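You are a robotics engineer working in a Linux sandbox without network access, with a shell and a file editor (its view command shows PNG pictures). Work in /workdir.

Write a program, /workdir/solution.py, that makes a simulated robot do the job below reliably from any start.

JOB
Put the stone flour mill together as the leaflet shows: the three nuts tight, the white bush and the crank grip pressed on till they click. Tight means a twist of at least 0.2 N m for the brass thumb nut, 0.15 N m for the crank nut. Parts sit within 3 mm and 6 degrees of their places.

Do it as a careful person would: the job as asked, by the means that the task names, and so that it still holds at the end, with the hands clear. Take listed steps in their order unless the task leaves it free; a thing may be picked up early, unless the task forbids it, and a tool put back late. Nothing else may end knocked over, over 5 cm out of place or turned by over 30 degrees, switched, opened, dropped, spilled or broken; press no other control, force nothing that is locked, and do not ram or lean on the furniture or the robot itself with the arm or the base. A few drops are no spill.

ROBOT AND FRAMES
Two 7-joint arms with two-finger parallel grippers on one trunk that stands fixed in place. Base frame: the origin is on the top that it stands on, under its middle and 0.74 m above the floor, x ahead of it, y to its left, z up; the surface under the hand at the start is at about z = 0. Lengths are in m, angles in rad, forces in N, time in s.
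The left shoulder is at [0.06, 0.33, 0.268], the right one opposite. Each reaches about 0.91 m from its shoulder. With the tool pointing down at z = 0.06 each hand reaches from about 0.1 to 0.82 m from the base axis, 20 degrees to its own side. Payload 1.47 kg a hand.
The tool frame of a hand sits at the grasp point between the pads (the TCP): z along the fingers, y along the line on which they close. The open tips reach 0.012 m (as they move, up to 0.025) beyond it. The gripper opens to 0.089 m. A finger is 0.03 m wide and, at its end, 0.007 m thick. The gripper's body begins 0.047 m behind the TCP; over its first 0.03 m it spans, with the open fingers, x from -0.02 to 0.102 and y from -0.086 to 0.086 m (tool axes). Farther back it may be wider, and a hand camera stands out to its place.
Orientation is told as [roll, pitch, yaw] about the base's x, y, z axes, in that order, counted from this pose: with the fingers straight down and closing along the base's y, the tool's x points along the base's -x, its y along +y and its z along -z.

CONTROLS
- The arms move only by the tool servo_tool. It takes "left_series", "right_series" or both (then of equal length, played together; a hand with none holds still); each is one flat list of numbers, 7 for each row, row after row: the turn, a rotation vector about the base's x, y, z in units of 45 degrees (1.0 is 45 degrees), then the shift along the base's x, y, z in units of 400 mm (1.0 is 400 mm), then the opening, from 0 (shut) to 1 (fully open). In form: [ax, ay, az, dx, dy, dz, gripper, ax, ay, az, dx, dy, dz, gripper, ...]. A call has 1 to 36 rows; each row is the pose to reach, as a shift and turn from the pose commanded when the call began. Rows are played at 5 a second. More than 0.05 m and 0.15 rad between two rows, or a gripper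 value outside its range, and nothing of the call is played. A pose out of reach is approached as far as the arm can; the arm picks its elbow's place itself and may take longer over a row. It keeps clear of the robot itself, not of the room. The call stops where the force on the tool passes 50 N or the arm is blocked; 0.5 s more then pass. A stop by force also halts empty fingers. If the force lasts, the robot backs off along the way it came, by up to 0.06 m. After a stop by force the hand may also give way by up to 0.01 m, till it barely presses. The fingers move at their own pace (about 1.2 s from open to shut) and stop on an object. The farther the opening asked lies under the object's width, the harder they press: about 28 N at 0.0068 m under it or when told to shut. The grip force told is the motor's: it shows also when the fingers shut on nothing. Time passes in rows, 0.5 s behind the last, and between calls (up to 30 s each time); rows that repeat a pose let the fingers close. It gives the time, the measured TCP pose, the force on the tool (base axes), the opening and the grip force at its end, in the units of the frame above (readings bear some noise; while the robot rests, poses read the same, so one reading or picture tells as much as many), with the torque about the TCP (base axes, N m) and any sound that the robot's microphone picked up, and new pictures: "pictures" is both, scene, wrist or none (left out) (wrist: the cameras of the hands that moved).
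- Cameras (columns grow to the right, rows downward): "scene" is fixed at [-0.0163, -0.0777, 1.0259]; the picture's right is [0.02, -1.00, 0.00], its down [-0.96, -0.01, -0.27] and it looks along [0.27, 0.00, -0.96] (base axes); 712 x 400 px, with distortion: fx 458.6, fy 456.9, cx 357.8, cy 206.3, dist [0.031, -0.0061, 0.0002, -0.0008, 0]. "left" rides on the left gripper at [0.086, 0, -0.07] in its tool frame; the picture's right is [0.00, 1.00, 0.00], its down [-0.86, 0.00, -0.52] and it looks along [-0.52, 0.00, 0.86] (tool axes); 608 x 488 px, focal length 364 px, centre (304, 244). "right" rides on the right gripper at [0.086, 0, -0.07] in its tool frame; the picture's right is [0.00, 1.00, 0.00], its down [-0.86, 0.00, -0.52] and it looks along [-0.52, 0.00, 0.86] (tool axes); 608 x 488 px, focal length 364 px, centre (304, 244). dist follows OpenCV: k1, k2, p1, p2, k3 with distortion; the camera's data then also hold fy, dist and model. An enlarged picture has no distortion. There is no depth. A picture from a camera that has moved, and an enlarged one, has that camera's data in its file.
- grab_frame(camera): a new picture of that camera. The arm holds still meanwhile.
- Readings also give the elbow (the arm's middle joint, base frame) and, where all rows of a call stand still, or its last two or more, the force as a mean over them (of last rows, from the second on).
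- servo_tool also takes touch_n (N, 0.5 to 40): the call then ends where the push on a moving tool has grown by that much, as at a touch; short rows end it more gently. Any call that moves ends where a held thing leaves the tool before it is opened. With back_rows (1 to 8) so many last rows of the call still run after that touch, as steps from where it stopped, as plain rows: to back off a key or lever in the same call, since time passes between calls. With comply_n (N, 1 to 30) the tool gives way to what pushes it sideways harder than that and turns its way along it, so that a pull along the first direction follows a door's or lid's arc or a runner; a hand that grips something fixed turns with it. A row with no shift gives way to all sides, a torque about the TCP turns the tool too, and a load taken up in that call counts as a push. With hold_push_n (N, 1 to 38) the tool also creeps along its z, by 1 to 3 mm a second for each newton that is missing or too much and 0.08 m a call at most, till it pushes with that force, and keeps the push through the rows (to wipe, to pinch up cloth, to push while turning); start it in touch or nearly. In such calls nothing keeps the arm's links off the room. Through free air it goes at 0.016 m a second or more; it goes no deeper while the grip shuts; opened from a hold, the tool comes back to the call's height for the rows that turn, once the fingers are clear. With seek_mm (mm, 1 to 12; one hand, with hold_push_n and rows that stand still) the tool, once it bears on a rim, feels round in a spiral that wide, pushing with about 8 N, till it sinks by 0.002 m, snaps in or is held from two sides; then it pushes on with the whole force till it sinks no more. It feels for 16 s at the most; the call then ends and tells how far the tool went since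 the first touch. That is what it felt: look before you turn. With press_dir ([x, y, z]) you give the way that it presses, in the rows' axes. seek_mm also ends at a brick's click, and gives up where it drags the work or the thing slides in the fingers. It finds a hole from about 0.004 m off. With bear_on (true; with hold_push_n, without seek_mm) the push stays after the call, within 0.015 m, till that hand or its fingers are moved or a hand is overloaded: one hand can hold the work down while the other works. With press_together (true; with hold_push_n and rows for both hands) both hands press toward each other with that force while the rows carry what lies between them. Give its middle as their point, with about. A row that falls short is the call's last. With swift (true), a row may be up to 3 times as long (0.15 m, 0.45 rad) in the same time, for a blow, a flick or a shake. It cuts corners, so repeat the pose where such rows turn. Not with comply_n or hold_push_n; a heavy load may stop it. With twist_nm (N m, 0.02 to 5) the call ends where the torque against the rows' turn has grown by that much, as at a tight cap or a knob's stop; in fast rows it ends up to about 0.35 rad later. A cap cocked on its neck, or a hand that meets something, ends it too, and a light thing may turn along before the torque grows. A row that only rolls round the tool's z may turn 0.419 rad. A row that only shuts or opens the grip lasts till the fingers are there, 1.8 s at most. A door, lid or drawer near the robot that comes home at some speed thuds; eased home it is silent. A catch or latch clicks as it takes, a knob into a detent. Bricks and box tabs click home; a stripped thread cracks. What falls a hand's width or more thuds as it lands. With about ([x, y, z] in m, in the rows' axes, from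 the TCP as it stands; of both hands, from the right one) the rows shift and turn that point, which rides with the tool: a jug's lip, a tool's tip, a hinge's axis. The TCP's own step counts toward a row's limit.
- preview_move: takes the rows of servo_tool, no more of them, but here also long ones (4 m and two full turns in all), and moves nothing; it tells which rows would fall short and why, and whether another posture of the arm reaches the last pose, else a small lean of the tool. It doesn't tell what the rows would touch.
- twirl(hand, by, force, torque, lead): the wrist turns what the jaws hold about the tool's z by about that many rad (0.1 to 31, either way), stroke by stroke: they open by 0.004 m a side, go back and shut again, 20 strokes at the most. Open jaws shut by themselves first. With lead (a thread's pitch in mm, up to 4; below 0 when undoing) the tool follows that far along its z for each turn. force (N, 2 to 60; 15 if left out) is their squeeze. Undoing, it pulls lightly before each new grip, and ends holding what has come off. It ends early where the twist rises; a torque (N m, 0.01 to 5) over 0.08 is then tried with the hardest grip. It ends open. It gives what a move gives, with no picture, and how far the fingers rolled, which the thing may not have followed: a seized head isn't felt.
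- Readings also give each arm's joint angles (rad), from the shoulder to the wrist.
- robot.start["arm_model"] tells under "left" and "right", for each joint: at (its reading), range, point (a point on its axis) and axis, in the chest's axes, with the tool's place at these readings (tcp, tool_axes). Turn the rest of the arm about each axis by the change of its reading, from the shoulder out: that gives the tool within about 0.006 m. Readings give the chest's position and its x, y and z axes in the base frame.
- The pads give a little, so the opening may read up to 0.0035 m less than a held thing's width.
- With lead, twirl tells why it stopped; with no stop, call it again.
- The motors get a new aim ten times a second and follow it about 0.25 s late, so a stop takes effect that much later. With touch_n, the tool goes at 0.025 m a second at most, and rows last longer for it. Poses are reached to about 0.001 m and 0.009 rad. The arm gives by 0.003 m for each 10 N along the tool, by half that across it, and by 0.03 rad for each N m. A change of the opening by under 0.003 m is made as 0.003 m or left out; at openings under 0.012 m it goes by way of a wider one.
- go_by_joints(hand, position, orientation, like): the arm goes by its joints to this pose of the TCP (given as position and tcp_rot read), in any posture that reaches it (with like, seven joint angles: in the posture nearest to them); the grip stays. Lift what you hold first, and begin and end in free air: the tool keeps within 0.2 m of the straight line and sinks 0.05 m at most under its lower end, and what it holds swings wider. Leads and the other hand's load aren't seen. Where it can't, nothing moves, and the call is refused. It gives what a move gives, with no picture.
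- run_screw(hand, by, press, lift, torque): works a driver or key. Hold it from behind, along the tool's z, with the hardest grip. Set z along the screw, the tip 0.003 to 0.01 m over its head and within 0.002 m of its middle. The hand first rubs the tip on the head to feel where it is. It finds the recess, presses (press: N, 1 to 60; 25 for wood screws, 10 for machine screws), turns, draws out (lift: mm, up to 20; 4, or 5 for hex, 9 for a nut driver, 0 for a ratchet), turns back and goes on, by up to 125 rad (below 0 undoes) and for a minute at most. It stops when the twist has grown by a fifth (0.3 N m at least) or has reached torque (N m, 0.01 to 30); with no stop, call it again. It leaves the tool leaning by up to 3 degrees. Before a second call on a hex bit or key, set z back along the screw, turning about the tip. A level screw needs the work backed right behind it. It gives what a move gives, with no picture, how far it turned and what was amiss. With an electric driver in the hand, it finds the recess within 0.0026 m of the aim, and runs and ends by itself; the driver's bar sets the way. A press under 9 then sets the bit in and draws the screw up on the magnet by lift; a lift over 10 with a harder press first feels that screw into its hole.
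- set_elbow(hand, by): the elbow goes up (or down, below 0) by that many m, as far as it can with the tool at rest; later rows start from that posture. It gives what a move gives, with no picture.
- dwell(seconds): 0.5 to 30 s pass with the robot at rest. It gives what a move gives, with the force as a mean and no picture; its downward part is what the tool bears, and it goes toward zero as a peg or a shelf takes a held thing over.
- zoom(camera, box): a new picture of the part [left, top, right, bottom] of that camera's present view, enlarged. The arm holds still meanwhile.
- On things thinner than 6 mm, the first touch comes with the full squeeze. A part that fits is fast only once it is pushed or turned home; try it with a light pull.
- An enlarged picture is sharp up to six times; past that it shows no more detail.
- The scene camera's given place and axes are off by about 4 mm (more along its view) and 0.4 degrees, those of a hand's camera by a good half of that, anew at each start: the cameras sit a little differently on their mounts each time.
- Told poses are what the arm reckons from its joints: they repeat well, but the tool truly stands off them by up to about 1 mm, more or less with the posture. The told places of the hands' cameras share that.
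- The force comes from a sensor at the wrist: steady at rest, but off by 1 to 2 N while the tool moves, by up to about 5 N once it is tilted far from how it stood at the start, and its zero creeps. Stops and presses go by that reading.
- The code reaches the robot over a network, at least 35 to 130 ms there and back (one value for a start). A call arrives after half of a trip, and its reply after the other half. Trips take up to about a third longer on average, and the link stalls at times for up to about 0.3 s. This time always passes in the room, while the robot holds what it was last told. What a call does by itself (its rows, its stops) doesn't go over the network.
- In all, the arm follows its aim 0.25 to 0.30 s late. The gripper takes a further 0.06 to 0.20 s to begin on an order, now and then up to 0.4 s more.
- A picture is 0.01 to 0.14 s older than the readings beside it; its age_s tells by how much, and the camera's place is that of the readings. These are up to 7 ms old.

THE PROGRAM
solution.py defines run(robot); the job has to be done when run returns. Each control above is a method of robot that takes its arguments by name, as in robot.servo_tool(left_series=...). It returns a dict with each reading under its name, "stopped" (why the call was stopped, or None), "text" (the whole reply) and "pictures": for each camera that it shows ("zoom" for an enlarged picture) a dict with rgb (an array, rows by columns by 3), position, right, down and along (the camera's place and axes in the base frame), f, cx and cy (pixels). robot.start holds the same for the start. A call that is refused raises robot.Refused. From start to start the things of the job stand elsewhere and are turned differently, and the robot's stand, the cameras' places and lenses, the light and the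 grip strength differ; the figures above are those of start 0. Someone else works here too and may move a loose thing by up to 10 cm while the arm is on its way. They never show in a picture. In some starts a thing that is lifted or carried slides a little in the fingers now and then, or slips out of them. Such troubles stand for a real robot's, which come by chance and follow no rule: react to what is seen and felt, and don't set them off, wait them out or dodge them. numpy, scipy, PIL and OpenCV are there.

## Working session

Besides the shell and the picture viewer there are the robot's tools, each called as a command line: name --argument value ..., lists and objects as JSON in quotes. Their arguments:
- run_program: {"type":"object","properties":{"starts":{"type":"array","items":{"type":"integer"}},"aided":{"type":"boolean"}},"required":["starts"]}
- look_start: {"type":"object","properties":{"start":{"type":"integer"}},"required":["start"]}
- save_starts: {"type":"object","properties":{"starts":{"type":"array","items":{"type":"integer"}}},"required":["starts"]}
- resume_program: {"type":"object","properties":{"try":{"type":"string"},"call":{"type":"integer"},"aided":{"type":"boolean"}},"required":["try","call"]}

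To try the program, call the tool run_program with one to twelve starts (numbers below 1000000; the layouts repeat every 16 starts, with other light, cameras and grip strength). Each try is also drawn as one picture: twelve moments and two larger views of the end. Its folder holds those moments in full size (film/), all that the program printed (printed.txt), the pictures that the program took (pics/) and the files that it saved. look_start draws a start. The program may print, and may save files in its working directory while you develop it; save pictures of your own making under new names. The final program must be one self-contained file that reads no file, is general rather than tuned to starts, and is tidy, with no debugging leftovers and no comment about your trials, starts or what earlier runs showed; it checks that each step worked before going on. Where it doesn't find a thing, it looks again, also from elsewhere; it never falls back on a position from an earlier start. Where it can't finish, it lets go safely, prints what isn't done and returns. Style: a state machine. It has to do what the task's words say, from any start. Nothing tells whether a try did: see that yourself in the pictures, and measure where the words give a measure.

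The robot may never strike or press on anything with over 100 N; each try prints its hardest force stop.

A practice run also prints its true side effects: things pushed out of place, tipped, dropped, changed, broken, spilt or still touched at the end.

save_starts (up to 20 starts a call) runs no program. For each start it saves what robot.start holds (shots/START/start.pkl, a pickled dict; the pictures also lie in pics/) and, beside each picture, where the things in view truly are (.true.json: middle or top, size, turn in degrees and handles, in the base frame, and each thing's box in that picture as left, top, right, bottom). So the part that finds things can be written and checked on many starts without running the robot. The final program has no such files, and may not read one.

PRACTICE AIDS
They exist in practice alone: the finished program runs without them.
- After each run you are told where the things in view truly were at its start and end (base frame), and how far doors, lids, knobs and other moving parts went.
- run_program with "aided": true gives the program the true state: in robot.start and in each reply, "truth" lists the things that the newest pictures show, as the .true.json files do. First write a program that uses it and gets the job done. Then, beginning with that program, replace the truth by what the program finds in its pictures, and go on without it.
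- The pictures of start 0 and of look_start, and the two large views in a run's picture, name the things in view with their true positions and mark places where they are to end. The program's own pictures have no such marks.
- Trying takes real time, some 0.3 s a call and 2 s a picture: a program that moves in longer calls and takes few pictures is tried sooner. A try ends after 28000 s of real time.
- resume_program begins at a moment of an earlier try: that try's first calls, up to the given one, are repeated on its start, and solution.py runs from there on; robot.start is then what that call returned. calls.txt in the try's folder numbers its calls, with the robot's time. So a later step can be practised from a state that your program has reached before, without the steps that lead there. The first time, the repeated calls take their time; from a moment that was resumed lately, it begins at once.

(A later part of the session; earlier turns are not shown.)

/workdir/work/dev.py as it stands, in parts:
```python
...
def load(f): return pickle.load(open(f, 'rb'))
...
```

```bash
cd /workdir/work; cat src/a_geometry.py src/b_vision.py
```

```text
"""Assembles the stone flour mill as its leaflet shows.

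The hand cameras survey the table, a wire model of each part is fitted to close
pictures before it is picked and again before it is fitted, and every fit is felt
and looked at before the state machine goes on to the leaflet's next step.
"""
import functools
import math
from dataclasses import dataclass, field

import cv2
import numpy as np
from scipy.spatial.transform import Rotation

cv2.setNumThreads(1)
MM = 0.001
TURN = 2 * math.pi
UP = np.array([0.0, 0.0, 1.0])


# ---------------------------------------------------------------- geometry

def wrap(angle, period=TURN):
    """The angle brought into one period around zero."""
    return (angle + period / 2) % period - period / 2


def turned(vector):
    return Rotation.from_rotvec(vector).as_matrix()


def turn_of(matrix):
    return Rotation.from_matrix(matrix).as_rotvec()


def about_z(angle):
    c, s = math.cos(angle), math.sin(angle)
    return np.array([[c, -s, 0.0], [s, c, 0.0], [0.0, 0.0, 1.0]])


def unit(vectors):
    return vectors / np.maximum(np.linalg.norm(vectors, axis=-1, keepdims=True), 1e-12)


def apart(a, b):
    """The distance between two points as seen from above."""
    return math.hypot(a[0] - b[0], a[1] - b[1])


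class Pose:
    """A rigid placement; `a @ b` chains two, and calling one maps points."""

    def __init__(self, p=(0.0, 0.0, 0.0), R=None):
        self.p = np.array(p, float)
        self.R = np.eye(3) if R is None else np.array(R, float)

    def __matmul__(self, other):
        return Pose(self(other.p), self.R @ other.R)

    def __call__(self, points):
        return np.asarray(points) @ self.R.T + self.p

    @property
    def inverse(self):
        return Pose(-self.R.T @ self.p, self.R.T)

    @property
    def yaw(self):
        """The heading, taken from the y axis."""
        return math.atan2(-self.R[0, 1], self.R[1, 1])

    @property
    def lean(self):
        """The angle between the z axis and straight up."""
        return math.acos(np.clip(self.R[2, 2], -1, 1))

    def shifted(self, by):
        return Pose(self.p + by, self.R)

    def raised(self, by):
        return Pose(self.p + by * UP, self.R)

    def spun(self, angle, around=None):
        """Turned about the vertical through a point (its own origin if none is given)."""
        around = self.p if around is None else around
        return Pose(around + about_z(angle) @ (self.p - around), about_z(angle) @ self.R)


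def flat(x, y, z=0.0, yaw=0.0):
    return Pose((x, y, z), about_z(yaw))


# ---------------------------------------------------------------- solids (sizes in mm)

def arc(radius, start=0.0, end=360.0, at=(0.0, 0.0), count=None):
    count = count or max(3, round(abs(end - start) / 7.5) + 1)
    angles = np.radians(np.linspace(start, end, count))
    return np.column_stack([at[0] + radius * np.cos(angles), at[1] + radius * np.sin(angles)])


def hexagon(across_flats):
    return arc(across_flats / math.sqrt(3), 30, 390, count=7)


def rectangle(x0, x1, y0, y1, corner=0.0):
    if not corner:
        return np.array([(x1, y1), (x0, y1), (x0, y0), (x1, y0)], float)
    centres = [(x1 - corner, y1 - corner), (x0 + corner, y1 - corner),
               (x0 + corner, y0 + corner), (x1 - corner, y0 + corner)]
    return np.vstack([arc(corner, 90 * i, 90 * i + 90, c, 5) for i, c in enumerate(centres)])


def along(points, step, closed=True):
    """Evenly spaced points and directions on a polyline."""
    points = np.vstack([points, points[:1]]) if closed else np.asarray(points)
    legs = np.diff(points, axis=0)
    ends = np.concatenate([[0.0], np.cumsum(np.linalg.norm(legs, axis=1))])
    count = max(1, round(ends[-1] / step))
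    marks = (np.arange(count) + 0.5) * ends[-1] / count
    leg = np.clip(np.searchsorted(ends, marks) - 1, 0, len(legs) - 1)
    ways = unit(legs[leg])
    return points[leg] + ways * (marks - ends[leg])[:, None], ways


def level(loop, z):
    return np.column_stack([loop, np.full(len(loop), z)])


class Stencil:
    """Tells which points of a plane lie well within an outline that may have holes."""
    CELL = 0.15 * MM

    def __init__(self, loops):
        self.low = loops[0].min(0) - 3 * self.CELL
        size = np.ceil((loops[0].max(0) - self.low) / self.CELL).astype(int) + 4
        image = np.zeros(size[::-1], np.uint8)
        for i, loop in enumerate(loops):
            corners = np.round(((loop - self.low) / self.CELL - 0.5) * 16).astype(np.int32)
            cv2.fillPoly(image, [corners], int(i == 0), shift=4)
        self.image = cv2.erode(image, np.ones((3, 3), np.uint8)).astype(bool)

    def holds(self, a, b):
        rows, columns = self.image.shape
        i = np.clip((b - self.low[1]) / self.CELL, 0, rows - 1).astype(np.int32)
        j = np.clip((a - self.low[0]) / self.CELL, 0, columns - 1).astype(np.int32)
        return self.image[i, j]


class Lathe:
    """A solid of revolution: a closed profile of (radius, height), anticlockwise."""

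    def __init__(self, profile, at=(0.0, 0.0)):
        self.profile = np.array(profile, float) * MM
        self.at = np.array([at[0], at[1], 0.0]) * MM
        section = self.profile.copy()
        section[section[:, 0] == 0, 0] = -MM
        self.stencil = Stencil([section])
        radius = self.profile[:, 0].max()
        self.low = self.at + (-radius, -radius, self.profile[:, 1].min())
        self.high = self.at + (radius, radius, self.profile[:, 1].max())

    def holds(self, points):
        q = points - self.at
        return self.stencil.holds(np.hypot(q[..., 0], q[..., 1]), q[..., 2])

    def edges(self, eye, step):
        eye = eye - self.at
        bearing, distance = math.atan2(eye[1], eye[0]), math.hypot(eye[0], eye[1])
        for (r0, z0), (r1, z1) in zip(self.profile, np.roll(self.profile, -1, axis=0)):
            if r0 > 0:
                angles = np.linspace(0, TURN, max(12, round(TURN * r0 / step)), endpoint=False)
                c, s = np.cos(angles), np.sin(angles)
                yield self.at + level(np.column_stack([c, s]) * r0, z0), level(np.column_stack([-s, c]), 0.0)
            if r0 > 0 and z1 - z0 > 2 * MM:
                grazing = (r0 + (r1 - r0) / (z1 - z0) * (eye[2] - z0)) / max(distance, 1e-9)
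                for side in (-1, 1) if abs(grazing) < 1 else ():
                    angle = bearing + side * math.acos(grazing)
                    c, s = math.cos(angle), math.sin(angle)
                    yield along(self.at + [(r0 * c, r0 * s, z0), (r1 * c, r1 * s, z1)], step, False)


class Prism:
    """An outline with holes, drawn out between two heights."""

    def __init__(self, loops, z0, z1):
        self.loops = [np.array(loop, float) * MM for loop in loops]
        self.stencil = Stencil(self.loops)
        self.low = np.append(self.loops[0].min(0), z0 * MM)
        self.high = np.append(self.loops[0].max(0), z1 * MM)

    def holds(self, points):
        between = (points[..., 2] > self.low[2] + 0.1 * MM) & (points[..., 2] < self.high[2] - 0.1 * MM)
        return between & self.stencil.holds(points[..., 0], points[..., 1])

    def edges(self, eye, step):
        for loop in self.loops:
            yield along(level(loop, self.low[2]), step)
            yield along(level(loop, self.high[2]), step)
            if len(loop) <= 7:
                for x, y in loop[:6]:
                    yield along(np.array([(x, y, self.low[2]), (x, y, self.high[2])]), step, False)


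class Wire:
    """A line on a surface, with no body of its own."""

    def __init__(self, points, closed=True):
        self.points, self.closed = np.array(points, float) * MM, closed
        self.low, self.high = self.points.min(0), self.points.max(0)

    def holds(self, points):
        return np.zeros(points.shape[:-1], bool)

    def edges(self, eye, step):
        yield along(self.points, step, self.closed)


def block(x0, x1, y0, y1, z0, z1):
    return Prism([rectangle(x0, x1, y0, y1)], z0, z1)


def tube(inner, outer, z0, z1, bevel=0.0, at=(0.0, 0.0)):
    """A tube or rod whose top is bevelled on the outside."""
    top = [(outer, z1 - bevel), (outer - bevel, z1)] if bevel else [(outer, z1)]
    return Lathe([(inner, z0), (outer, z0), *top, (inner, z1)], at)


def hidden(points, eye, bodies):
    """Which points are out of an eye's sight behind bodies, each a (solids, pose) pair."""
    out = np.zeros(len(points), bool)
    for solids, pose in bodies:
        local = pose.inverse(points)
        ways = unit(pose.inverse(eye) - local)
        slope = 1 / np.where(np.abs(ways) < 1e-9, 1e-9, ways)
        for solid in solids:
            a, b = (solid.low - local) * slope, (solid.high - local) * slope
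            enter, leave = np.maximum(np.minimum(a, b).max(1), 0.3 * MM), np.maximum(a, b).min(1)
            i = np.flatnonzero((leave > enter) & ~out)
            if len(i):
                share = np.linspace(0, 1, 40) ** 1.4
                depth = enter[i, None] + (leave - enter)[i, None] * share
                out[i] = solid.holds(local[i, None] + depth[..., None] * ways[i, None]).any(1)
    return out


# ---------------------------------------------------------------- fitting models to pictures

class View:
    """A picture with its camera, and the bodies that ride in front of that camera."""

    def __init__(self, picture, pose, bodies=()):
        self.pose = pose
        self.rgb = np.ascontiguousarray(picture["rgb"], np.uint8)
        self.f = float(picture["f"])
        self.centre = np.array([picture["cx"], picture["cy"]], float) - 0.5
        self.size = np.array(self.rgb.shape[1::-1])
        self.bodies = list(bodies)

    def project(self, points):
        q = (np.asarray(points) - self.pose.p) @ self.pose.R
        return q[..., :2] * (self.f / np.maximum(q[..., 2:], 1e-3)) + self.centre

    def rays(self, pixels):
        q = (np.asarray(pixels, float) - self.centre) / self.f
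        return np.concatenate([q, np.ones_like(q[..., :1])], -1) @ self.pose.R.T

    def on_level(self, pixels, z):
        rays = self.rays(pixels)
        return self.pose.p + rays * ((z - self.pose.p[2]) / np.minimum(rays[..., 2:], -1e-6))

    def shows(self, pixels, margin=3):
        return np.all((pixels >= margin) & (pixels < self.size - 1 - margin), axis=-1)

    def grain(self, point):
        """The width of a pixel at a point."""
        return float((point - self.pose.p) @ self.pose.R[:, 2]) / self.f


def sampled(image, pixels):
    grid = np.asarray(pixels, np.float32)
    values = cv2.remap(image, grid.reshape(len(grid), -1, 2), None, cv2.INTER_LINEAR,
                       borderMode=cv2.BORDER_REPLICATE)
    return values.reshape(grid.shape[:-1] + image.shape[2:])


class Edges:
    """How sharply a picture changes across any line, with soft shading taken out."""

    def __init__(self, rgb, blur):
        tone = np.log(rgb.astype(np.float32) + 40)
        band = cv2.GaussianBlur(tone, (0, 0), blur) - cv2.GaussianBlur(tone, (0, 0), 3 * blur)
        self.gx, self.gy = (cv2.Sobel(band, -1, *d, scale=blur / 8) for d in ((1, 0), (0, 1)))
        noise = float(np.median(np.linalg.norm(self.gx[::4, ::4], axis=-1)))
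        self.faint = max(3.5 * noise, 0.008)

    def across(self, pixels, normals):
        change = sampled(self.gx, pixels) * normals[..., :1] + sampled(self.gy, pixels) * normals[..., 1:]
        return np.linalg.norm(change, axis=-1) / self.faint

    def fan(self, count):
        """The clearness (0 to 1) of edges at every pixel, for so many directions of the normal."""
        xx, yy, xy = (np.einsum("ijk,ijk->ij", a, b) / self.faint ** 2
                      for a, b in ((self.gx, self.gx), (self.gy, self.gy), (self.gx, self.gy)))
        layers = []
        for angle in np.arange(count) * math.pi / count:
            c, s = math.cos(angle), math.sin(angle)
            across = c * c * xx + s * s * yy + 2 * c * s * xy
            strength = np.sqrt(np.maximum(2 * across - xx - yy, 0))
            layers.append(strength / (strength + 2.0))
        return np.array(layers, np.float32)


@dataclass
class Freedom:
    """How far a pose may be off: shifts and turns along three axes, to search and to trust."""
    search: tuple
    spread: tuple
    turns: tuple = ((0.0, 0.0, 0.0),)
    axes: np.ndarray = field(default_factory=lambda: np.eye(3))


@dataclass
class Fit:
    pose: Pose
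    share: float
    count: int


def contour(solids, pose, view, step, bodies=()):
    """The model's edge points in sight: their places, pixels and normals in the picture."""
    pieces = [piece for solid in solids for piece in solid.edges(pose.inverse(view.pose.p), step)]
    points = pose(np.vstack([piece[0] for piece in pieces]))
    ways = np.vstack([piece[1] for piece in pieces]) @ pose.R.T
    pixels = view.project(points)
    runs = view.project(points + 0.1 * MM * ways) - pixels
    keep = view.shows(pixels) & (np.linalg.norm(runs, axis=1) > 0.02 * MM / view.grain(pose.p))
    keep[keep] = ~hidden(points[keep], view.pose.p, [(solids, pose), *bodies, *view.bodies])
    return points[keep], pixels[keep], unit(runs[keep])[:, ::-1] * (1, -1)


def flow(view, points, directions):
    """How the pixels of points move per metre along directions."""
    still = view.project(points)
    return np.stack([(view.project(points + 1e-5 * d) - still) / 1e-5 for d in directions], axis=-1)


def extent(solids):
    low, high = np.min([s.low for s in solids], 0), np.max([s.high for s in solids], 0)
    return (low + high) / 2, float(np.linalg.norm(high - low)) / 2


def search_pose(solids, pose, view, freedom, bodies, cell):
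    """The pose, out of a grid of shifts and the given turns, that the picture's edges bear out best."""
    middle, radius = extent(solids)
    shrink = min(1.0, view.grain(pose(middle)) / (0.7 * cell))
    size = np.maximum(np.round(view.size * shrink).astype(int), 8)
    fan = Edges(cv2.resize(view.rgb, tuple(size), interpolation=cv2.INTER_AREA), 1.0).fan(8)
    ranges = [np.arange(-round(r / cell), round(r / cell) + 1) * cell for r in freedom.search]
    shifts = np.stack(np.meshgrid(*ranges), -1).reshape(-1, 3)
    best = (-1.0, pose)
    for turn in freedom.turns:
        R = turned(freedom.axes @ turn) @ pose.R
        trial = Pose(pose(middle) - R @ middle, R)
        points, pixels, normals = contour(solids, trial, view, max(radius / 14, MM), bodies)
        if len(points) < 12:
            continue
        layer = np.round(np.arctan2(normals[:, 1], normals[:, 0]) * 8 / math.pi).astype(int) % 8
        moves = flow(view, points, freedom.axes.T)
        for chunk in np.array_split(shifts, len(shifts) // 800 + 1):
            at = ((pixels[..., None] + moves @ chunk.T + 0.5) * (size / view.size)[:, None]).astype(np.int32)
            rows, columns = np.clip(at[:, 1], 0, size[1] - 1), np.clip(at[:, 0], 0, size[0] - 1)
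            scores = fan[layer[:, None], rows, columns].mean(0)
            if scores.max() > best[0]:
                best = (scores.max(), trial.shifted(freedom.axes @ chunk[scores.argmax()]))
    return best[1]


def nearest_edges(edges, pixels, normals, reach):
    """For each point, the offset (pixels) to the likeliest edge across it, and that edge's clearness."""
    offsets = np.arange(-math.ceil(reach) - 1, math.ceil(reach) + 1.1, 0.5)
    strength = edges.across(pixels[:, None] + offsets[:, None] * normals[:, None], normals[:, None])
    before, here, after = strength[:, :-2], strength[:, 1:-1], strength[:, 2:]
    peaks = (here >= before) & (here > after)
    worth = peaks * here / (here + 2.0) * np.exp(-(offsets[1:-1] / reach) ** 2)
    i, j = np.arange(len(pixels)), worth.argmax(1)
    bend = np.minimum(before[i, j] - 2 * here[i, j] + after[i, j], -1e-6)
    fine = np.clip(0.5 * (before[i, j] - after[i, j]) / bend, -0.5, 0.5)
    return offsets[j + 1] + 0.5 * fine, peaks[i, j] * here[i, j] ** 2 / (here[i, j] ** 2 + 1)


def fit_model(solids, pose, views, freedom, bodies=(), pivot=None):
    """Fits a model's edges to pictures, from a guess that may be off by the given freedom."""
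    middle, radius = extent(solids)
    pivot = middle if pivot is None else pivot
    guess = pose
    if any(freedom.search) or len(freedom.turns) > 1:
        cell = max(0.5 * MM, view_grain(views, pose))
        pose = search_pose(solids, pose, views[0], freedom, bodies, cell)
    spread = np.maximum(np.array(freedom.spread, float), 1e-7)
    maps = [Edges(view.rgb, float(np.clip(0.1 * MM / view.grain(pose(middle)), 0.8, 1.4))) for view in views]
    share, count = 0.0, 0
    for reach in (0.8 * MM, 0.6 * MM, 0.4 * MM, 0.3 * MM, 0.25 * MM, 0.25 * MM):
        rows, misses, weights, hits = [], [], [], []
        for view, edges in zip(views, maps):
            points, pixels, normals = contour(solids, pose, view, max(radius / 35, 0.4 * MM), bodies)
            if len(points) < 12:
                continue
            grain = view.grain(pose(middle))
            span = max(reach / grain, 1.5)
            offsets, clearness = nearest_edges(edges, pixels, normals, span)
            levers = points - pose(pivot)
            motions = [*freedom.axes.T, *(np.cross(axis, levers) for axis in freedom.axes.T)]
            rows.append(np.einsum("nk,nkj->nj", normals, flow(view, points, motions)))
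            misses.append(offsets)
            scatter = max(0.5, 0.04 * MM / grain) * math.sqrt(max(len(points) / 40, 1))
            weights.append(clearness / (1 + (2.5 * offsets / span) ** 2) / scatter ** 2)
            hits.append((clearness > 0.5) & (np.abs(offsets) < 0.7 * span))
        if not rows:
            return Fit(guess, 0.0, 0)
        J, miss, weight, hit = map(np.concatenate, (rows, misses, weights, hits))
        off = np.concatenate([pose(pivot) - guess(pivot), turn_of(pose.R @ guess.R.T)])
        off = (off.reshape(2, 3) @ freedom.axes).ravel()
        step = np.linalg.solve(J.T @ (J * weight[:, None]) + np.diag(spread ** -2),
                               J.T @ (weight * miss) - off / spread ** 2)
        R = turned(freedom.axes @ step[3:]) @ pose.R
        pose = Pose(pose(pivot) + freedom.axes @ step[:3] - R @ pivot, R)
        share, count = float(hit.mean()), len(hit)
    return Fit(pose, share, count)


def view_grain(views, pose):
    return views[0].grain(pose.p)
```

```bash
cd /workdir/work; cat src/c_parts.py src/e_room.py
```

```text
# ---------------------------------------------------------------- the kit (sizes in mm)

@dataclass(eq=False)
class Kind:
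    """A sort of part: its shape upright on its foot, and how it is held."""
    name: str
    solids: list
    width: float
    tips: float
    period: float = 0.0
    hold: tuple = (0.0, 0.0)
    sides: tuple = ()

    def __post_init__(self):
        self.low = np.min([solid.low for solid in self.solids], axis=0)
        self.high = np.max([solid.high for solid in self.solids], axis=0)
        self.height = self.high[2]
        self.corners = np.array(np.meshgrid(*zip(self.low, self.high))).reshape(3, -1).T


def ring(outer, height, bevel, inner, lead_in):
    return Lathe([(inner, 0), (outer, 0), (outer, height - bevel), (outer - bevel, height),
                  (inner + lead_in, height), (inner, height - lead_in)])


def knob(radius, height):
    return Lathe([(0, 0), (7, 0), (7, 5), (radius, 5), (radius, height - 0.9), (radius - 0.9, height), (0, height)])


def base_solids():
    return [Prism([rectangle(-72, 72, -45, 45, 8)], 0, 45), Prism([rectangle(-71, 71, -44, 44, 7)], 45, 46),
            tube(0, 26, 46, 48.8, 0.5), tube(0, 3.75, 48.8, 80, 0.8),
            *(tube(0, 2.95, 46, 118.7, 1.0, (x, 0)) for x in (-54, 54)),
            Wire([(-29.8, -45.02, 3), (29.8, -45.02, 3), (29.8, -45.02, 39), (-29.8, -45.02, 39)])]


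def drawer_solids():
    """The origin lies where the front plate meets the box."""
    return [Prism([rectangle(-27.3, 27.3, 0, 77.2), rectangle(-24.2, 24.2, 0.01, 74.1)], 0, 27.3),
            block(-24.2, 24.2, 0, 74.1, 0, 3.2), block(-33.6, 33.6, -5.8, 0, 0, 32.6),
            Prism([rectangle(-5.8, 5.8, -27.7, -5.8, 2)], 6, 25.3)]


def runner_solids():
    return [Lathe([(10.5, 0), (23.7, 0), (23.7, 19), (22.7, 20), (10.5, 20)]),
            Prism([arc(10.45), hexagon(12.3)], 10, 20), tube(4.2, 10.45, 0, 10),
            *(Wire(level(arc(2.9, at=at), 20)) for at in arc(14.4, 0, 300, count=6))]


def bridge_solids():
    half = np.vstack([[(38, -10.9), (65.2, -12.5), (65.2, 12.5), (38, 10.9)], arc(29.8, 21.5, 158.5, count=24)])
    return [Prism([np.vstack([half, -half]), arc(16.5), arc(3.8, at=(54, 0)), arc(3.8, at=(-54, 0))], 0, 7.5)]


def crank_solids():
    outline = np.vstack([arc(11.9, 34.3, 325.7, count=40), arc(9, -132, 132, (72, 0), 34)])
    return [Prism([outline, hexagon(10.5)], 0, 7.7), tube(0, 3, 7.7, 25.3, 0.9, (72, 0))]


def shaft_solids():
    return [Prism([hexagon(11.5)], 1, 10), tube(0, 7, 10, 93.1), Prism([hexagon(10)], 93.1, 99.2),
            Prism([hexagon(8.4)], 100.5, 100.7), tube(0, 3, 100.7, 114.7, 1.0)]


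SIXTH = TURN / 6
BASE = Kind("base", base_solids(), 7.5, 55, TURN)
CORK = Kind("cork pad", [ring(23.7, 8, 0.5, 4.25, 1)], 47.4, 1.5)
DRAWER = Kind("drawer", drawer_solids(), 11.6, 7, TURN, (0, -23), (TURN / 4,))
SPRING = Kind("spring", [tube(4.9, 6.5, 1, 15.7)], 13, 3)
BED = Kind("bed stone", [ring(23.7, 16, 0.9, 7.9, 1)], 47.4, 3)
RUNNER = Kind("runner stone", runner_solids(), 47.4, 4, SIXTH)
PILLAR = Kind("pillar", [ring(8.75, 53, 0.5, 3.5, 0.7)], 17.5, 30)
CASING = Kind("casing", [ring(29.7, 53, 0.7, 26.7, 0.7)], 59.4, 30)
BRIDGE = Kind("bridge", bridge_solids(), 59.5, 1.3, TURN / 2, sides=(0.0, TURN / 2))
NUT = Kind("brass nut", [knob(12.35, 17)], 24.7, 6)
HOPPER = Kind("hopper", [Lathe([(12.5, 0), (15.5, 0), (15.5, 5), (18, 5), (29.6, 36), (29.6, 56), (27.6, 56),
                                (26.6, 55), (26.6, 36), (12.5, 5)])], 59.2, 37)
SHAFT = Kind("shaft", shaft_solids(), 14, 77, SIXTH)
LID = Kind("lid", [Lathe([(9.4, 0), (26, 0), (26, 6), (29.7, 6), (29.7, 13.1), (28.9, 13.9), (10.3, 13.9),
                          (9.4, 13)])], 59.4, 7)
BUSH = Kind("bush", [Lathe([(7.3, 0), (9, 0), (9, 7.5), (13.25, 7.5), (13.25, 15), (12.3, 15.9), (7.3, 15.9)])],
            26.5, 9)
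CRANK = Kind("crank", crank_solids(), 13.4, 1.3, TURN, (29, 0), (0.0, TURN / 2))
WASHER = Kind("washer", [ring(10.55, 4.8, 0.4, 3.45, 0.6)], 21.1, 0.9)
CRANK_NUT = Kind("crank nut", [knob(13.3, 17.2)], 26.6, 6)
GRIP = Kind("crank grip", [Lathe([(3.2, 0), (8.6, 0), (11, 2.5), (11, 20.8), (12.4, 30), (11.2, 36.3), (7.3, 39.5),
                                  (0, 39.5), (0, 20), (3.2, 20)])], 24.6, 20)


@dataclass(eq=False)
class Step:
    """One part's fitting: its seat in the base's frame, the height at which it begins to engage,
    the part it first slips over, the part it ends on, and the way it is made fast."""
    kind: Kind
    at: tuple
    entry: float
    over: Kind = BASE
    onto: Kind = BASE
    way: str = "set"
    twist: float = 0.0

    @property
    def seat(self):
        return Pose(np.array(self.at) * MM)


LEAFLET = [
    Step(CORK, (0, 0, 48.8), 80),
    Step(DRAWER, (0, -45, 5), 5, way="slide"),
    Step(SPRING, (0, 0, 56.8), 80),
    Step(BED, (0, 0, 56.8), 80),
    Step(RUNNER, (0, 0, 73.3), 80),
    Step(PILLAR, (54, 0, 46), 119),
    Step(PILLAR, (-54, 0, 46), 119),
    Step(CASING, (0, 0, 46), 93.5),
    Step(BRIDGE, (0, 0, 99), 119),
    Step(NUT, (54, 0, 106.5), 119, way="screw", twist=0.2),
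    Step(NUT, (-54, 0, 106.5), 119, way="screw", twist=0.2),
    Step(HOPPER, (0, 0, 101.5), 106.5, BRIDGE, BRIDGE),
    Step(SHAFT, (0, 0, 83.3), 93.3, RUNNER, RUNNER),
    Step(LID, (0, 0, 151.5), 198, SHAFT, HOPPER),
    Step(BUSH, (0, 0, 158), 198, SHAFT, LID, "press"),
    Step(CRANK, (0, 0, 176.4), 198, SHAFT, SHAFT),
    Step(WASHER, (0, 0, 184.1), 198, SHAFT, SHAFT),
    Step(CRANK_NUT, (0, 0, 188.9), 198, SHAFT, SHAFT, "screw", 0.15),
    Step(GRIP, (72, 0, 184.1), 202, CRANK, CRANK, "press"),
]


# ---------------------------------------------------------------- room to move

def surface(x0, x1, y0, y1, z0, z1, gap):
    """Points on the faces of a box that is given in mm."""
    axes = [np.linspace(a, b, max(2, math.ceil((b - a) / gap) + 1)) for a, b in ((x0, x1), (y0, y1), (z0, z1))]
    points = np.array(np.meshgrid(*axes)).reshape(3, -1).T
    return points[((points == (x0, y0, z0)) | (points == (x1, y1, z1))).any(axis=1)] * MM


@functools.lru_cache(maxsize=None)
def hand_points(opening):
    """Points all over the gripper, its camera and the wrist, for an opening in whole mm."""
    half, tip = opening / 2, tip_length(opening * MM) / MM
    knuckle = min(86, half + 50)
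    boxes = [(-19, 19, -half - 25, half + 25, -70, tip - 58, 12), (-27, 27, -50, 50, -100, -47, 12),
             (-19, 19, -knuckle, knuckle, -100, -min(35 + 0.3 * opening, 58), 12),
             (-38, 38, -50, 50, -160, -100, 22), (27, 103, -17, 17, -100, -62, 12),
             (-56, -35, -25, 25, -118, -78, 14), (-46, 46, -46, 46, -300, -160, 36)]
    for side in (-1, 1):
        boxes += [(-15, 15, *sorted((side * half, side * (half + 7.5))), tip - 11, tip, 8),
                  (-15, 15, *sorted((side * half, side * (half + 14))), tip - 58, tip - 11, 10)]
    return np.vstack([surface(*box) for box in boxes])


@functools.lru_cache(maxsize=None)
def part_points(kind):
    points = []
    for solid in kind.solids:
        if isinstance(solid, Lathe):
            points += [solid.at + level(arc(r, count=17), z) for r, z in solid.profile]
        elif isinstance(solid, Prism):
            points += [along(level(solid.loops[0], z), 6 * MM)[0] for z in (solid.low[2], solid.high[2])]
    return np.vstack(points)


def column(x, y, top, radius=0.0, half=None, yaw=0.0):
    """An upright obstacle: a round one, or an oblong one of these half sizes."""
    return (x, y, math.cos(yaw), math.sin(yaw), *(half or (0.0, 0.0)), radius, top)


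def columns_of(solids, pose):
    for solid in solids:
        middle, half = pose((solid.low + solid.high) / 2), (solid.high - solid.low) / 2
        top = middle[2] + np.abs(pose.R[2]) @ half
        if isinstance(solid, Lathe) and abs(pose.R[2, 2]) > 0.95:
            yield column(*middle[:2], top, half[0])
        elif not isinstance(solid, Wire):
            level_axis = np.abs(pose.R[2]).argmin()
            yaw = math.atan2(pose.R[1, level_axis], pose.R[0, level_axis])
            yield column(*middle[:2], top, half=tuple((np.abs(about_z(-yaw) @ pose.R) @ half)[:2]), yaw=yaw)


def gaps(points, columns):
    """For each point and column, how far the point is beside it and how far above it."""
    x, y, c, s, a, b, radius, top = np.asarray(columns, np.float32).T
    points = np.asarray(points, np.float32)
    dx, dy = points[:, :1] - x, points[:, 1:2] - y
    u, v = np.abs(c * dx + s * dy) - a, np.abs(c * dy - s * dx) - b
    beside = np.hypot(np.maximum(u, 0), np.maximum(v, 0)) + np.minimum(np.maximum(u, v), 0) - radius
    return beside, points[:, 2:] - top


def clearance(points, columns, enough=0.05):
    """How near the points come to any column; below zero they are within one."""
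    low, high = points.min(axis=0), points.max(axis=0)
    beside, above = gaps([(*(low + high)[:2] / 2, low[2])], columns)
    near = (beside[0] < apart(low, high) / 2 + enough) & (above[0] < enough)
    if not near.any():
        return enough
    columns = np.asarray(columns)[near]
    beside, above = gaps(points[points[:, 2] < columns[:, 7].max() + enough], columns)
    gap = np.hypot(np.maximum(beside, 0), np.maximum(above, 0)) + np.minimum(np.maximum(beside, above), 0)
    return min(float(gap.min()), enough)


def robot_columns(arms):
    trunk = [column(0, 0, 0.05, 0.058), column(-0.022, 0, 0.118, half=(0.1, 0.03)), column(-0.03, 0, 1.0, 0.045)]
    return trunk + [column(*arm.shoulder[:2], 0.34, 0.066) for arm in arms]
```

```bash
cd /workdir/work; cat src/d_arm.py; cat dev.py build.py
```

```text
# ---------------------------------------------------------------- the arms

OPEN = 0.0888
DOWN = np.diag([-1.0, 1.0, -1.0])
MOUNT = Pose((0.0855, 0.0, -0.0695), turned((0.0, -0.5436, 0.0)) @ about_z(math.pi / 2))
SIDES = ("left", "right")
UPPER_ARM, FOREARM, WRIST, WRIST_OFFSET = 0.2977, 0.3512, 0.247, 0.076


class Trouble(Exception):
    """A step did not go as it should; the state machine decides what comes next."""


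def hand_pose(p, yaw, pitch=0.0):
    """A tool pose with the fingers down, pitched about the line on which they close."""
    return Pose(p, about_z(yaw) @ turned((0.0, pitch, 0.0)) @ DOWN)


def tip_length(opening):
    """How far the finger tips reach beyond the TCP."""
    return math.sqrt(0.055 ** 2 - (0.035465 - (OPEN - opening) / 2) ** 2) - 0.030


def line(start, goal, step=0.04, turn=0.13):
    """Rows from one pose straight to another."""
    swing = turn_of(goal.R @ start.R.T)
    count = max(1, math.ceil(np.linalg.norm(goal.p - start.p) / step), math.ceil(np.linalg.norm(swing) / turn))
    return [Pose(start.p + (goal.p - start.p) * share, turned(swing * share) @ start.R)
            for share in np.arange(1, count + 1) / count]


def fingers(opening):
    """The two fingers as solids in the tool's frame."""
    half, tip = opening / 2 / MM, tip_length(opening) / MM
    return [block(-15, 15, *sorted((side * half, side * (half + thick))), tip - high, tip - low)
            for side in (-1, 1) for thick, low, high in ((7, 0, 11), (14, 11, 62))]


def finger_lines(opening):
    """The straight edges of the fingers that their own camera sees."""
    half, tip = opening / 2 / MM, tip_length(opening) / MM - 1.25
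    lines = []
    for s in (-1, 1):
        lines += [[(-10, s * half, tip), (10, s * half, tip)],
                  [(-14, s * half, tip - 5), (-14, s * half, tip - 32)],
                  [(15, s * (half + 6.95), tip - 5), (15, s * (half + 6.95), tip - 16)]]
    return [Wire(points, closed=False) for points in lines]


class Arm:
    """One arm: its latest readings, the pose it was last told, and its camera."""

    def __init__(self, robot, side):
        self.robot, self.side = robot, side
        self.sign = 1 if side == "left" else -1
        self.shoulder = np.add(robot.start["chest position"], robot.start["arm_model"][side]["point"][0])
        self.mount = MOUNT
        self.opening = OPEN
        self.note(robot.start)
        self.aim = self.tool

    def note(self, reply):
        def reading(name):
            return np.array(reply[f"{self.side}_{name}"], float)

        self.tool = Pose(reading("position"), Rotation.from_euler("xyz", reading("tcp_rot")).as_matrix() @ DOWN)
        self.force, self.moment = reading("wrist_force"), reading("moment")
        self.joints = reading("joint angles")
        self.width = float(reading("gripper_width"))
        self.reply = reply
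        return reply

    # -- posture

    def posture(self, pose):
        """The plain elbow-up posture at a pose: bearing, slopes of upper arm and forearm, wind of the wrist."""
        wrist = pose((0.0, 0.0, -WRIST)) - self.shoulder
        bearing = math.atan2(wrist[1], wrist[0])
        out, up = math.hypot(wrist[0], wrist[1]) - WRIST_OFFSET, wrist[2]
        span = math.hypot(out, up)
        bend = np.clip((UPPER_ARM ** 2 + span ** 2 - FOREARM ** 2) / (2 * UPPER_ARM * span), -1, 1)
        upper = math.atan2(up, out) + math.acos(bend)
        fore = math.atan2(up - UPPER_ARM * math.sin(upper), out - UPPER_ARM * math.cos(upper))
        return np.array([bearing, upper, fore, (pose.yaw - bearing) % TURN])

    def spare_wind(self, pose):
        """How far the last joint stays from its ends."""
        return math.pi - abs(self.posture(pose)[3] - math.pi) - 0.09

    def spare_reach(self, pose):
        """How far the wrist stays from the arm's full stretch."""
        wrist = pose((0.0, 0.0, -WRIST)) - self.shoulder
        return 0.644 - math.hypot(math.hypot(wrist[0], wrist[1]) - WRIST_OFFSET, wrist[2])

    def swing(self, start, goal):
        """The poses that the tool passes when the joints turn evenly from one pose to another."""
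        first, last = self.posture(start), self.posture(goal)
        tilts = [about_z(-pose.yaw) @ pose.R for pose in (start, goal)]
        count = 3 + int(np.linalg.norm(goal.p - start.p) / 0.03 + abs(last[3] - first[3]) / 0.3)
        poses = []
        for share in np.linspace(0, 1, count):
            bearing, upper, fore, wind = first + (last - first) * share
            R = about_z(bearing + wind) @ turned(turn_of(tilts[1] @ tilts[0].T) * share) @ tilts[0]
            out = UPPER_ARM * math.cos(upper) + FOREARM * math.cos(fore) + WRIST_OFFSET
            up = UPPER_ARM * math.sin(upper) + FOREARM * math.sin(fore)
            poses.append(Pose(self.shoulder + about_z(bearing) @ (out, 0.0, up) + WRIST * R[:, 2], R))
        return poses

    def legs(self, start, goal):
        """The goals of the swings that lead to a pose without bulging far from the straight line."""
        poses = self.swing(start, goal)
        middle, straight = poses[len(poses) // 2], (start.p + goal.p) / 2
        if apart(middle.p, straight) < 0.05:
            return [goal]
        out = unit((middle.p - self.shoulder)[:2])
        radius = max(float((straight - self.shoulder)[:2] @ out), 0.27)
        return [Pose((*(self.shoulder[:2] + radius * out), max(start.p[2], goal.p[2])), middle.R), goal]

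    # -- motion

    def series(self, rows):
        values = []
        for pose in rows:
            values += [*turn_of(pose.R @ self.aim.R.T) / (math.pi / 4), *(pose.p - self.aim.p) / 0.4,
                       min(max(self.opening / OPEN, 0.0), 1.0)]
        return [float(value) for value in values]

    def portion(self, rows):
        """How many of the rows one call can take."""
        for count, pose in enumerate(rows[:36]):
            if np.linalg.norm(turn_of(pose.R @ self.aim.R.T)) > 2.9:
                return count
        return min(len(rows), 36)

    def arrived(self, reply, goal):
        """Takes in a reply and tells whether the tool got to where it was sent."""
        self.note(reply)
        off, twist = self.tool.p - goal.p, turn_of(self.tool.R @ goal.R.T)
        there = not reply["stopped"] and np.linalg.norm(off) < 4 * MM and np.linalg.norm(twist) < 0.04
        self.aim = Pose(goal.p + 0.15 * off, turned(0.15 * twist) @ goal.R) if there else self.tool
        return there

    def play(self, rows, look=False, **options):
        """Plays rows and tells whether all of them were reached."""
        while True:
            count = self.portion(rows)
            now, rows = rows[:count], rows[count:]
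            reply = self.robot.servo_tool(**{f"{self.side}_series": self.series(now)}, **options,
                                          pictures="wrist" if look and not rows else "none")
            if not self.arrived(reply, now[-1]):
                return False
            if not rows:
                return True

    def move(self, goal, step=0.04, turn=0.13, **options):
        return self.play(line(self.aim, goal, step, turn), **options)

    def set_opening(self, opening, **options):
        self.opening = opening
        self.play([self.aim], **options)

    def swing_to(self, goal):
        """Goes by the joints to a pose, in the plain elbow-up posture."""
        bearing, upper, fore, wind = self.posture(goal)
        like = [-self.sign * bearing, 1.39 - upper, 0.0, 1.17 + upper - fore - 1.39 + 0.22, 0.0, 1.4,
                self.sign * (wind - math.pi)]
        orientation = Rotation.from_matrix(goal.R @ DOWN).as_euler("xyz")
        try:
            reply = self.robot.go_by_joints(hand=self.side, position=goal.p.tolist(),
                                            orientation=orientation.tolist(), like=like)
        except self.robot.Refused:
            return False
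        return self.arrived(reply, goal)

    # -- the camera

    def view_of(self, picture):
        return View(picture, self.tool @ self.mount, [(fingers(self.width), self.tool)])

    def picture(self):
        """The picture that came with the last move, or else a new one."""
        if self.side not in self.reply["pictures"]:
            self.reply["pictures"].update(self.robot.grab_frame(camera=self.side)["pictures"])
        return self.reply["pictures"][self.side]

    def view(self):
        return self.view_of(self.picture())

    def close_view(self, points, margin=4 * MM):
        """An enlarged picture that takes in the given points."""
        whole = self.view_of(self.robot.start["pictures"][self.side])
        size = whole.size.astype(float)
        pixels = np.clip(whole.project(points), 0, size)
        span = np.ptp(pixels, axis=0) + 2 * margin / whole.grain(np.mean(points, axis=0))
        half = size / 2 * np.clip((span / size).max(), 1 / 6, 1.0)
        middle = np.clip((pixels.min(0) + pixels.max(0)) / 2, half, size - half)
        box = [int(round(value)) for value in (*(middle - half), *(middle + half))]
        return self.view_of(self.robot.zoom(camera=self.side, box=box)["pictures"]["zoom"])


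def camera_mount(pictures):
    """How a camera sits on its hand, from where its pictures show the open fingers."""
    freedom = Freedom((8 * MM,) * 3, (5 * MM,) * 3 + (0.003,) * 3)
    mounts = [fit_model(finger_lines(OPEN), Pose(), [View(picture, MOUNT)], freedom, pivot=MOUNT.p).pose.inverse
              for picture in pictures]
    shift = np.median([mount.p for mount in mounts], axis=0)
    return min(mounts, key=lambda mount: np.linalg.norm(mount.p - shift)) @ MOUNT
import glob, pickle, json, os, time
_src = os.path.join(os.path.dirname(os.path.abspath(__file__)), 'src')
for _f in sorted(glob.glob(_src + '/*.py')):
    exec(compile(open(_f).read(), _f, 'exec'))
np.set_printoptions(precision=3, suppress=True, linewidth=170)
def load(f): return pickle.load(open(f, 'rb'))
def start(s): return load(f'/workdir/shots/{s}/start.pkl')
def tool_of(r, side): return Pose(r[side + '_position'], Rotation.from_euler('xyz', r[side + '_tcp_rot']).as_matrix() @ np.diag([-1., 1, -1]))
def draw(view, solids, pose, bodies=(), im=None, colour=(0, 0, 255), step=0.7e-3, up=1, gamma=1.0):
    if im is None:
        im = view.rgb[:, :, ::-1].copy()
        if gamma != 1: im = (255 * (im / 255.) ** gamma).astype(np.uint8)
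        im = cv2.resize(im, None, fx=up, fy=up, interpolation=cv2.INTER_CUBIC)
    for u, v in (contour(solids, pose, view, step, bodies)[1] + 0.5) * up - 0.5:
        im[int(round(v)), int(round(u))] = colour
        if up > 1: im[int(round(v)), int(round(u)) - 1] = colour
    return im
def sheet(ims, cols, fn='/workdir/work/m.png', size=None):
    size = size or ims[0].shape[1::-1]
    ims = [cv2.resize(i, size, interpolation=cv2.INTER_AREA) for i in ims]
    ims += [np.zeros_like(ims[0])] * (-len(ims) % cols)
    cv2.imwrite(fn, np.vstack([np.hstack(ims[i:i + cols]) for i in range(0, len(ims), cols)]))
#!/usr/bin/env python3
"""build.py [extra files...] -> /workdir/solution.py"""
import sys, glob, os
here = os.path.dirname(os.path.abspath(__file__))
text = ''.join(open(f).read() for f in sorted(glob.glob(here + '/src/*.py')))
for f in sys.argv[1:]:
    text += '\n\n' + open(os.path.join(here, f)).read()
open('/workdir/solution.py', 'w').write(text)
print(len(text.splitlines()), 'lines')
```

```bash
cd /workdir; ls start0 start0/pics shots/0 shots/0/pics; python3 -c "
import json
for f in ['scene','left','right']:
    import glob
    for g in glob.glob('shots/0/pics/*'+f+'*true.json'):
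        d=json.load(open(g)); print(g); 
        for t in (d if isinstance(d,list) else d.get('things',d)): print(t)
"
```

```text
shots/0:
pics
start.pkl

shots/0/pics:
000_left.json
000_left.png
000_left.true.json
000_right.json
000_right.png
000_right.true.json
000_scene.json
000_scene.png
000_scene.true.json

start0:
pics

start0/pics:
000_left.json
000_left.png
000_right.json
000_right.png
000_scene.json
000_scene.png
shots/0/pics/000_scene.true.json
{'name': 'mill base', 'centre': [0.313, 0.021, 0.06], 'size': [0.144, 0.09, 0.119], 'yaw': 7.0, 'tilt': 0, 'foot_top_z': [0.0, 0.119], 'box': [296, 145, 340, 218]}
{'name': 'flour drawer', 'centre': [0.187, -0.286, 0.017], 'size': [0.068, 0.106, 0.033], 'yaw': -141.0, 'tilt': 0, 'foot_top_z': [0.0, 0.033], 'box': [431, 217, 480, 262]}
{'name': 'cork pad', 'centre': [0.133, 0.039, 0.004], 'size': [0.047, 0.047, 0.008], 'yaw': 16.0, 'tilt': 0, 'foot_top_z': [0.0, 0.008], 'box': [296, 252, 318, 274]}
{'name': 'bed stone', 'centre': [0.173, 0.271, 0.008], 'size': [0.047, 0.047, 0.016], 'yaw': -176.0, 'tilt': 0, 'foot_top_z': [0.0, 0.016], 'box': [192, 232, 216, 254]}
{'name': 'stone spring', 'centre': [0.182, 0.167, 0.008], 'size': [0.013, 0.013, 0.016], 'yaw': 134.0, 'tilt': 0, 'foot_top_z': [0.0, 0.017], 'box': [247, 236, 255, 244]}
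{'name': 'runner stone', 'centre': [0.103, 0.164, 0.01], 'size': [0.047, 0.047, 0.02], 'yaw': -118.0, 'tilt': 0, 'foot_top_z': [0.0, 0.02], 'box': [237, 264, 261, 287]}
{'name': 'stone casing', 'centre': [0.588, 0.067, 0.026], 'size': [0.059, 0.059, 0.053], 'yaw': -161.0, 'tilt': 0, 'foot_top_z': [0.0, 0.053], 'box': [290, 60, 317, 94]}
{'name': 'mill pillar', 'centre': [0.32, -0.136, 0.027], 'size': [0.017, 0.017, 0.053], 'yaw': 153.0, 'tilt': 0, 'foot_top_z': [0.0, 0.053], 'box': [382, 175, 391, 189]}
{'name': 'mill pillar', 'centre': [0.317, -0.077, 0.027], 'size': [0.017, 0.017, 0.053], 'yaw': 51.0, 'tilt': 0, 'foot_top_z': [0.0, 0.053], 'box': [357, 175, 364, 190]}
{'name': 'mill bridge', 'centre': [0.481, 0.043, 0.004], 'size': [0.13, 0.059, 0.008], 'yaw': 79.0, 'tilt': 0, 'foot_top_z': [0.0, 0.008], 'box': [285, 110, 340, 133]}
{'name': 'grain hopper', 'centre': [0.375, -0.322, 0.028], 'size': [0.059, 0.059, 0.056], 'yaw': -171.0, 'tilt': 0, 'foot_top_z': [0.0, 0.056], 'box': [454, 145, 483, 172]}
{'name': 'hopper lid', 'centre': [0.319, -0.222, 0.007], 'size': [0.059, 0.059, 0.014], 'yaw': 124.0, 'tilt': 0, 'foot_top_z': [0.0, 0.014], 'box': [410, 173, 436, 198]}
{'name': 'drive shaft', 'centre': [0.377, 0.125, 0.062], 'size': [0.014, 0.014, 0.114], 'yaw': -120.0, 'tilt': 0, 'foot_top_z': [0.005, 0.12], 'box': [266, 140, 277, 160]}
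{'name': 'mill crank', 'centre': [0.413, -0.182, 0.013], 'size': [0.092, 0.025, 0.026], 'yaw': -87.0, 'tilt': 0, 'foot_top_z': [0.0, 0.026], 'box': [385, 144, 425, 155]}
{'name': 'crank washer', 'centre': [0.453, 0.235, 0.003], 'size': [0.021, 0.021, 0.005], 'yaw': -80.0, 'tilt': 0, 'foot_top_z': [0.0, 0.005], 'box': [228, 126, 238, 134]}
{'name': 'brass thumb nut', 'centre': [0.075, -0.087, 0.009], 'size': [0.025, 0.025, 0.017], 'yaw': 62.0, 'tilt': 0, 'foot_top_z': [0.0, 0.017], 'box': [357, 284, 369, 296]}
shots/0/pics/000_left.true.json
{'name': 'mill base', 'centre': [0.313, 0.021, 0.06], 'size': [0.144, 0.09, 0.119], 'yaw': 7.0, 'tilt': 0, 'foot_top_z': [0.0, 0.119], 'box': [89, 0, 240, 160]}
{'name': 'flour drawer', 'centre': [0.187, -0.286, 0.017], 'size': [0.068, 0.106, 0.033], 'yaw': -141.0, 'tilt': 0, 'foot_top_z': [0.0, 0.033]}
{'name': 'cork pad', 'centre': [0.133, 0.039, 0.004], 'size': [0.047, 0.047, 0.008], 'yaw': 16.0, 'tilt': 0, 'foot_top_z': [0.0, 0.008]}
{'name': 'bed stone', 'centre': [0.173, 0.271, 0.008], 'size': [0.047, 0.047, 0.016], 'yaw': -176.0, 'tilt': 0, 'foot_top_z': [0.0, 0.016]}
{'name': 'stone spring', 'centre': [0.182, 0.167, 0.008], 'size': [0.013, 0.013, 0.016], 'yaw': 134.0, 'tilt': 0, 'foot_top_z': [0.0, 0.017]}
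{'name': 'runner stone', 'centre': [0.103, 0.164, 0.01], 'size': [0.047, 0.047, 0.02], 'yaw': -118.0, 'tilt': 0, 'foot_top_z': [0.0, 0.02]}
{'name': 'stone casing', 'centre': [0.588, 0.067, 0.026], 'size': [0.059, 0.059, 0.053], 'yaw': -161.0, 'tilt': 0, 'foot_top_z': [0.0, 0.053], 'box': [220, 272, 272, 334]}
{'name': 'mill pillar', 'centre': [0.32, -0.136, 0.027], 'size': [0.017, 0.017, 0.053], 'yaw': 153.0, 'tilt': 0, 'foot_top_z': [0.0, 0.053], 'box': [0, 61, 31, 87]}
{'name': 'mill pillar', 'centre': [0.317, -0.077, 0.027], 'size': [0.017, 0.017, 0.053], 'yaw': 51.0, 'tilt': 0, 'foot_top_z': [0.0, 0.053], 'box': [36, 57, 90, 85]}
{'name': 'mill bridge', 'centre': [0.481, 0.043, 0.004], 'size': [0.13, 0.059, 0.008], 'yaw': 79.0, 'tilt': 0, 'foot_top_z': [0.0, 0.008], 'box': [166, 197, 279, 244]}
{'name': 'grain hopper', 'centre': [0.375, -0.322, 0.028], 'size': [0.059, 0.059, 0.056], 'yaw': -171.0, 'tilt': 0, 'foot_top_z': [0.0, 0.056]}
{'name': 'hopper lid', 'centre': [0.319, -0.222, 0.007], 'size': [0.059, 0.059, 0.014], 'yaw': 124.0, 'tilt': 0, 'foot_top_z': [0.0, 0.014]}
{'name': 'drive shaft', 'centre': [0.377, 0.125, 0.062], 'size': [0.014, 0.014, 0.114], 'yaw': -120.0, 'tilt': 0, 'foot_top_z': [0.005, 0.12], 'box': [278, 129, 297, 174]}
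{'name': 'mill crank', 'centre': [0.413, -0.182, 0.013], 'size': [0.092, 0.025, 0.026], 'yaw': -87.0, 'tilt': 0, 'foot_top_z': [0.0, 0.026], 'box': [0, 151, 55, 175]}
{'name': 'crank washer', 'centre': [0.453, 0.235, 0.003], 'size': [0.021, 0.021, 0.005], 'yaw': -80.0, 'tilt': 0, 'foot_top_z': [0.0, 0.005], 'box': [376, 190, 396, 209]}
{'name': 'brass thumb nut', 'centre': [0.075, -0.087, 0.009], 'size': [0.025, 0.025, 0.017], 'yaw': 62.0, 'tilt': 0, 'foot_top_z': [0.0, 0.017]}
shots/0/pics/000_right.true.json
{'name': 'mill base', 'centre': [0.313, 0.021, 0.06], 'size': [0.144, 0.09, 0.119], 'yaw': 7.0, 'tilt': 0, 'foot_top_z': [0.0, 0.119], 'box': [458, 0, 608, 79]}
{'name': 'flour drawer', 'centre': [0.187, -0.286, 0.017], 'size': [0.068, 0.106, 0.033], 'yaw': -141.0, 'tilt': 0, 'foot_top_z': [0.0, 0.033]}
{'name': 'cork pad', 'centre': [0.133, 0.039, 0.004], 'size': [0.047, 0.047, 0.008], 'yaw': 16.0, 'tilt': 0, 'foot_top_z': [0.0, 0.008]}
{'name': 'bed stone', 'centre': [0.173, 0.271, 0.008], 'size': [0.047, 0.047, 0.016], 'yaw': -176.0, 'tilt': 0, 'foot_top_z': [0.0, 0.016]}
{'name': 'stone spring', 'centre': [0.182, 0.167, 0.008], 'size': [0.013, 0.013, 0.016], 'yaw': 134.0, 'tilt': 0, 'foot_top_z': [0.0, 0.017]}
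{'name': 'runner stone', 'centre': [0.103, 0.164, 0.01], 'size': [0.047, 0.047, 0.02], 'yaw': -118.0, 'tilt': 0, 'foot_top_z': [0.0, 0.02]}
{'name': 'stone casing', 'centre': [0.588, 0.067, 0.026], 'size': [0.059, 0.059, 0.053], 'yaw': -161.0, 'tilt': 0, 'foot_top_z': [0.0, 0.053], 'box': [463, 235, 540, 305]}
{'name': 'mill pillar', 'centre': [0.32, -0.136, 0.027], 'size': [0.017, 0.017, 0.053], 'yaw': 153.0, 'tilt': 0, 'foot_top_z': [0.0, 0.053]}
{'name': 'mill pillar', 'centre': [0.317, -0.077, 0.027], 'size': [0.017, 0.017, 0.053], 'yaw': 51.0, 'tilt': 0, 'foot_top_z': [0.0, 0.053]}
{'name': 'mill bridge', 'centre': [0.481, 0.043, 0.004], 'size': [0.13, 0.059, 0.008], 'yaw': 79.0, 'tilt': 0, 'foot_top_z': [0.0, 0.008], 'box': [430, 143, 561, 201]}
{'name': 'grain hopper', 'centre': [0.375, -0.322, 0.028], 'size': [0.059, 0.059, 0.056], 'yaw': -171.0, 'tilt': 0, 'foot_top_z': [0.0, 0.056], 'box': [40, 14, 134, 103]}
{'name': 'hopper lid', 'centre': [0.319, -0.222, 0.007], 'size': [0.059, 0.059, 0.014], 'yaw': 124.0, 'tilt': 0, 'foot_top_z': [0.0, 0.014], 'box': [188, 0, 252, 21]}
{'name': 'drive shaft', 'centre': [0.377, 0.125, 0.062], 'size': [0.014, 0.014, 0.114], 'yaw': -120.0, 'tilt': 0, 'foot_top_z': [0.005, 0.12]}
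{'name': 'mill crank', 'centre': [0.413, -0.182, 0.013], 'size': [0.092, 0.025, 0.026], 'yaw': -87.0, 'tilt': 0, 'foot_top_z': [0.0, 0.026], 'box': [224, 85, 325, 115]}
{'name': 'crank washer', 'centre': [0.453, 0.235, 0.003], 'size': [0.021, 0.021, 0.005], 'yaw': -80.0, 'tilt': 0, 'foot_top_z': [0.0, 0.005]}
{'name': 'brass thumb nut', 'centre': [0.075, -0.087, 0.009], 'size': [0.025, 0.025, 0.017], 'yaw': 62.0, 'tilt': 0, 'foot_top_z': [0.0, 0.017]}
```

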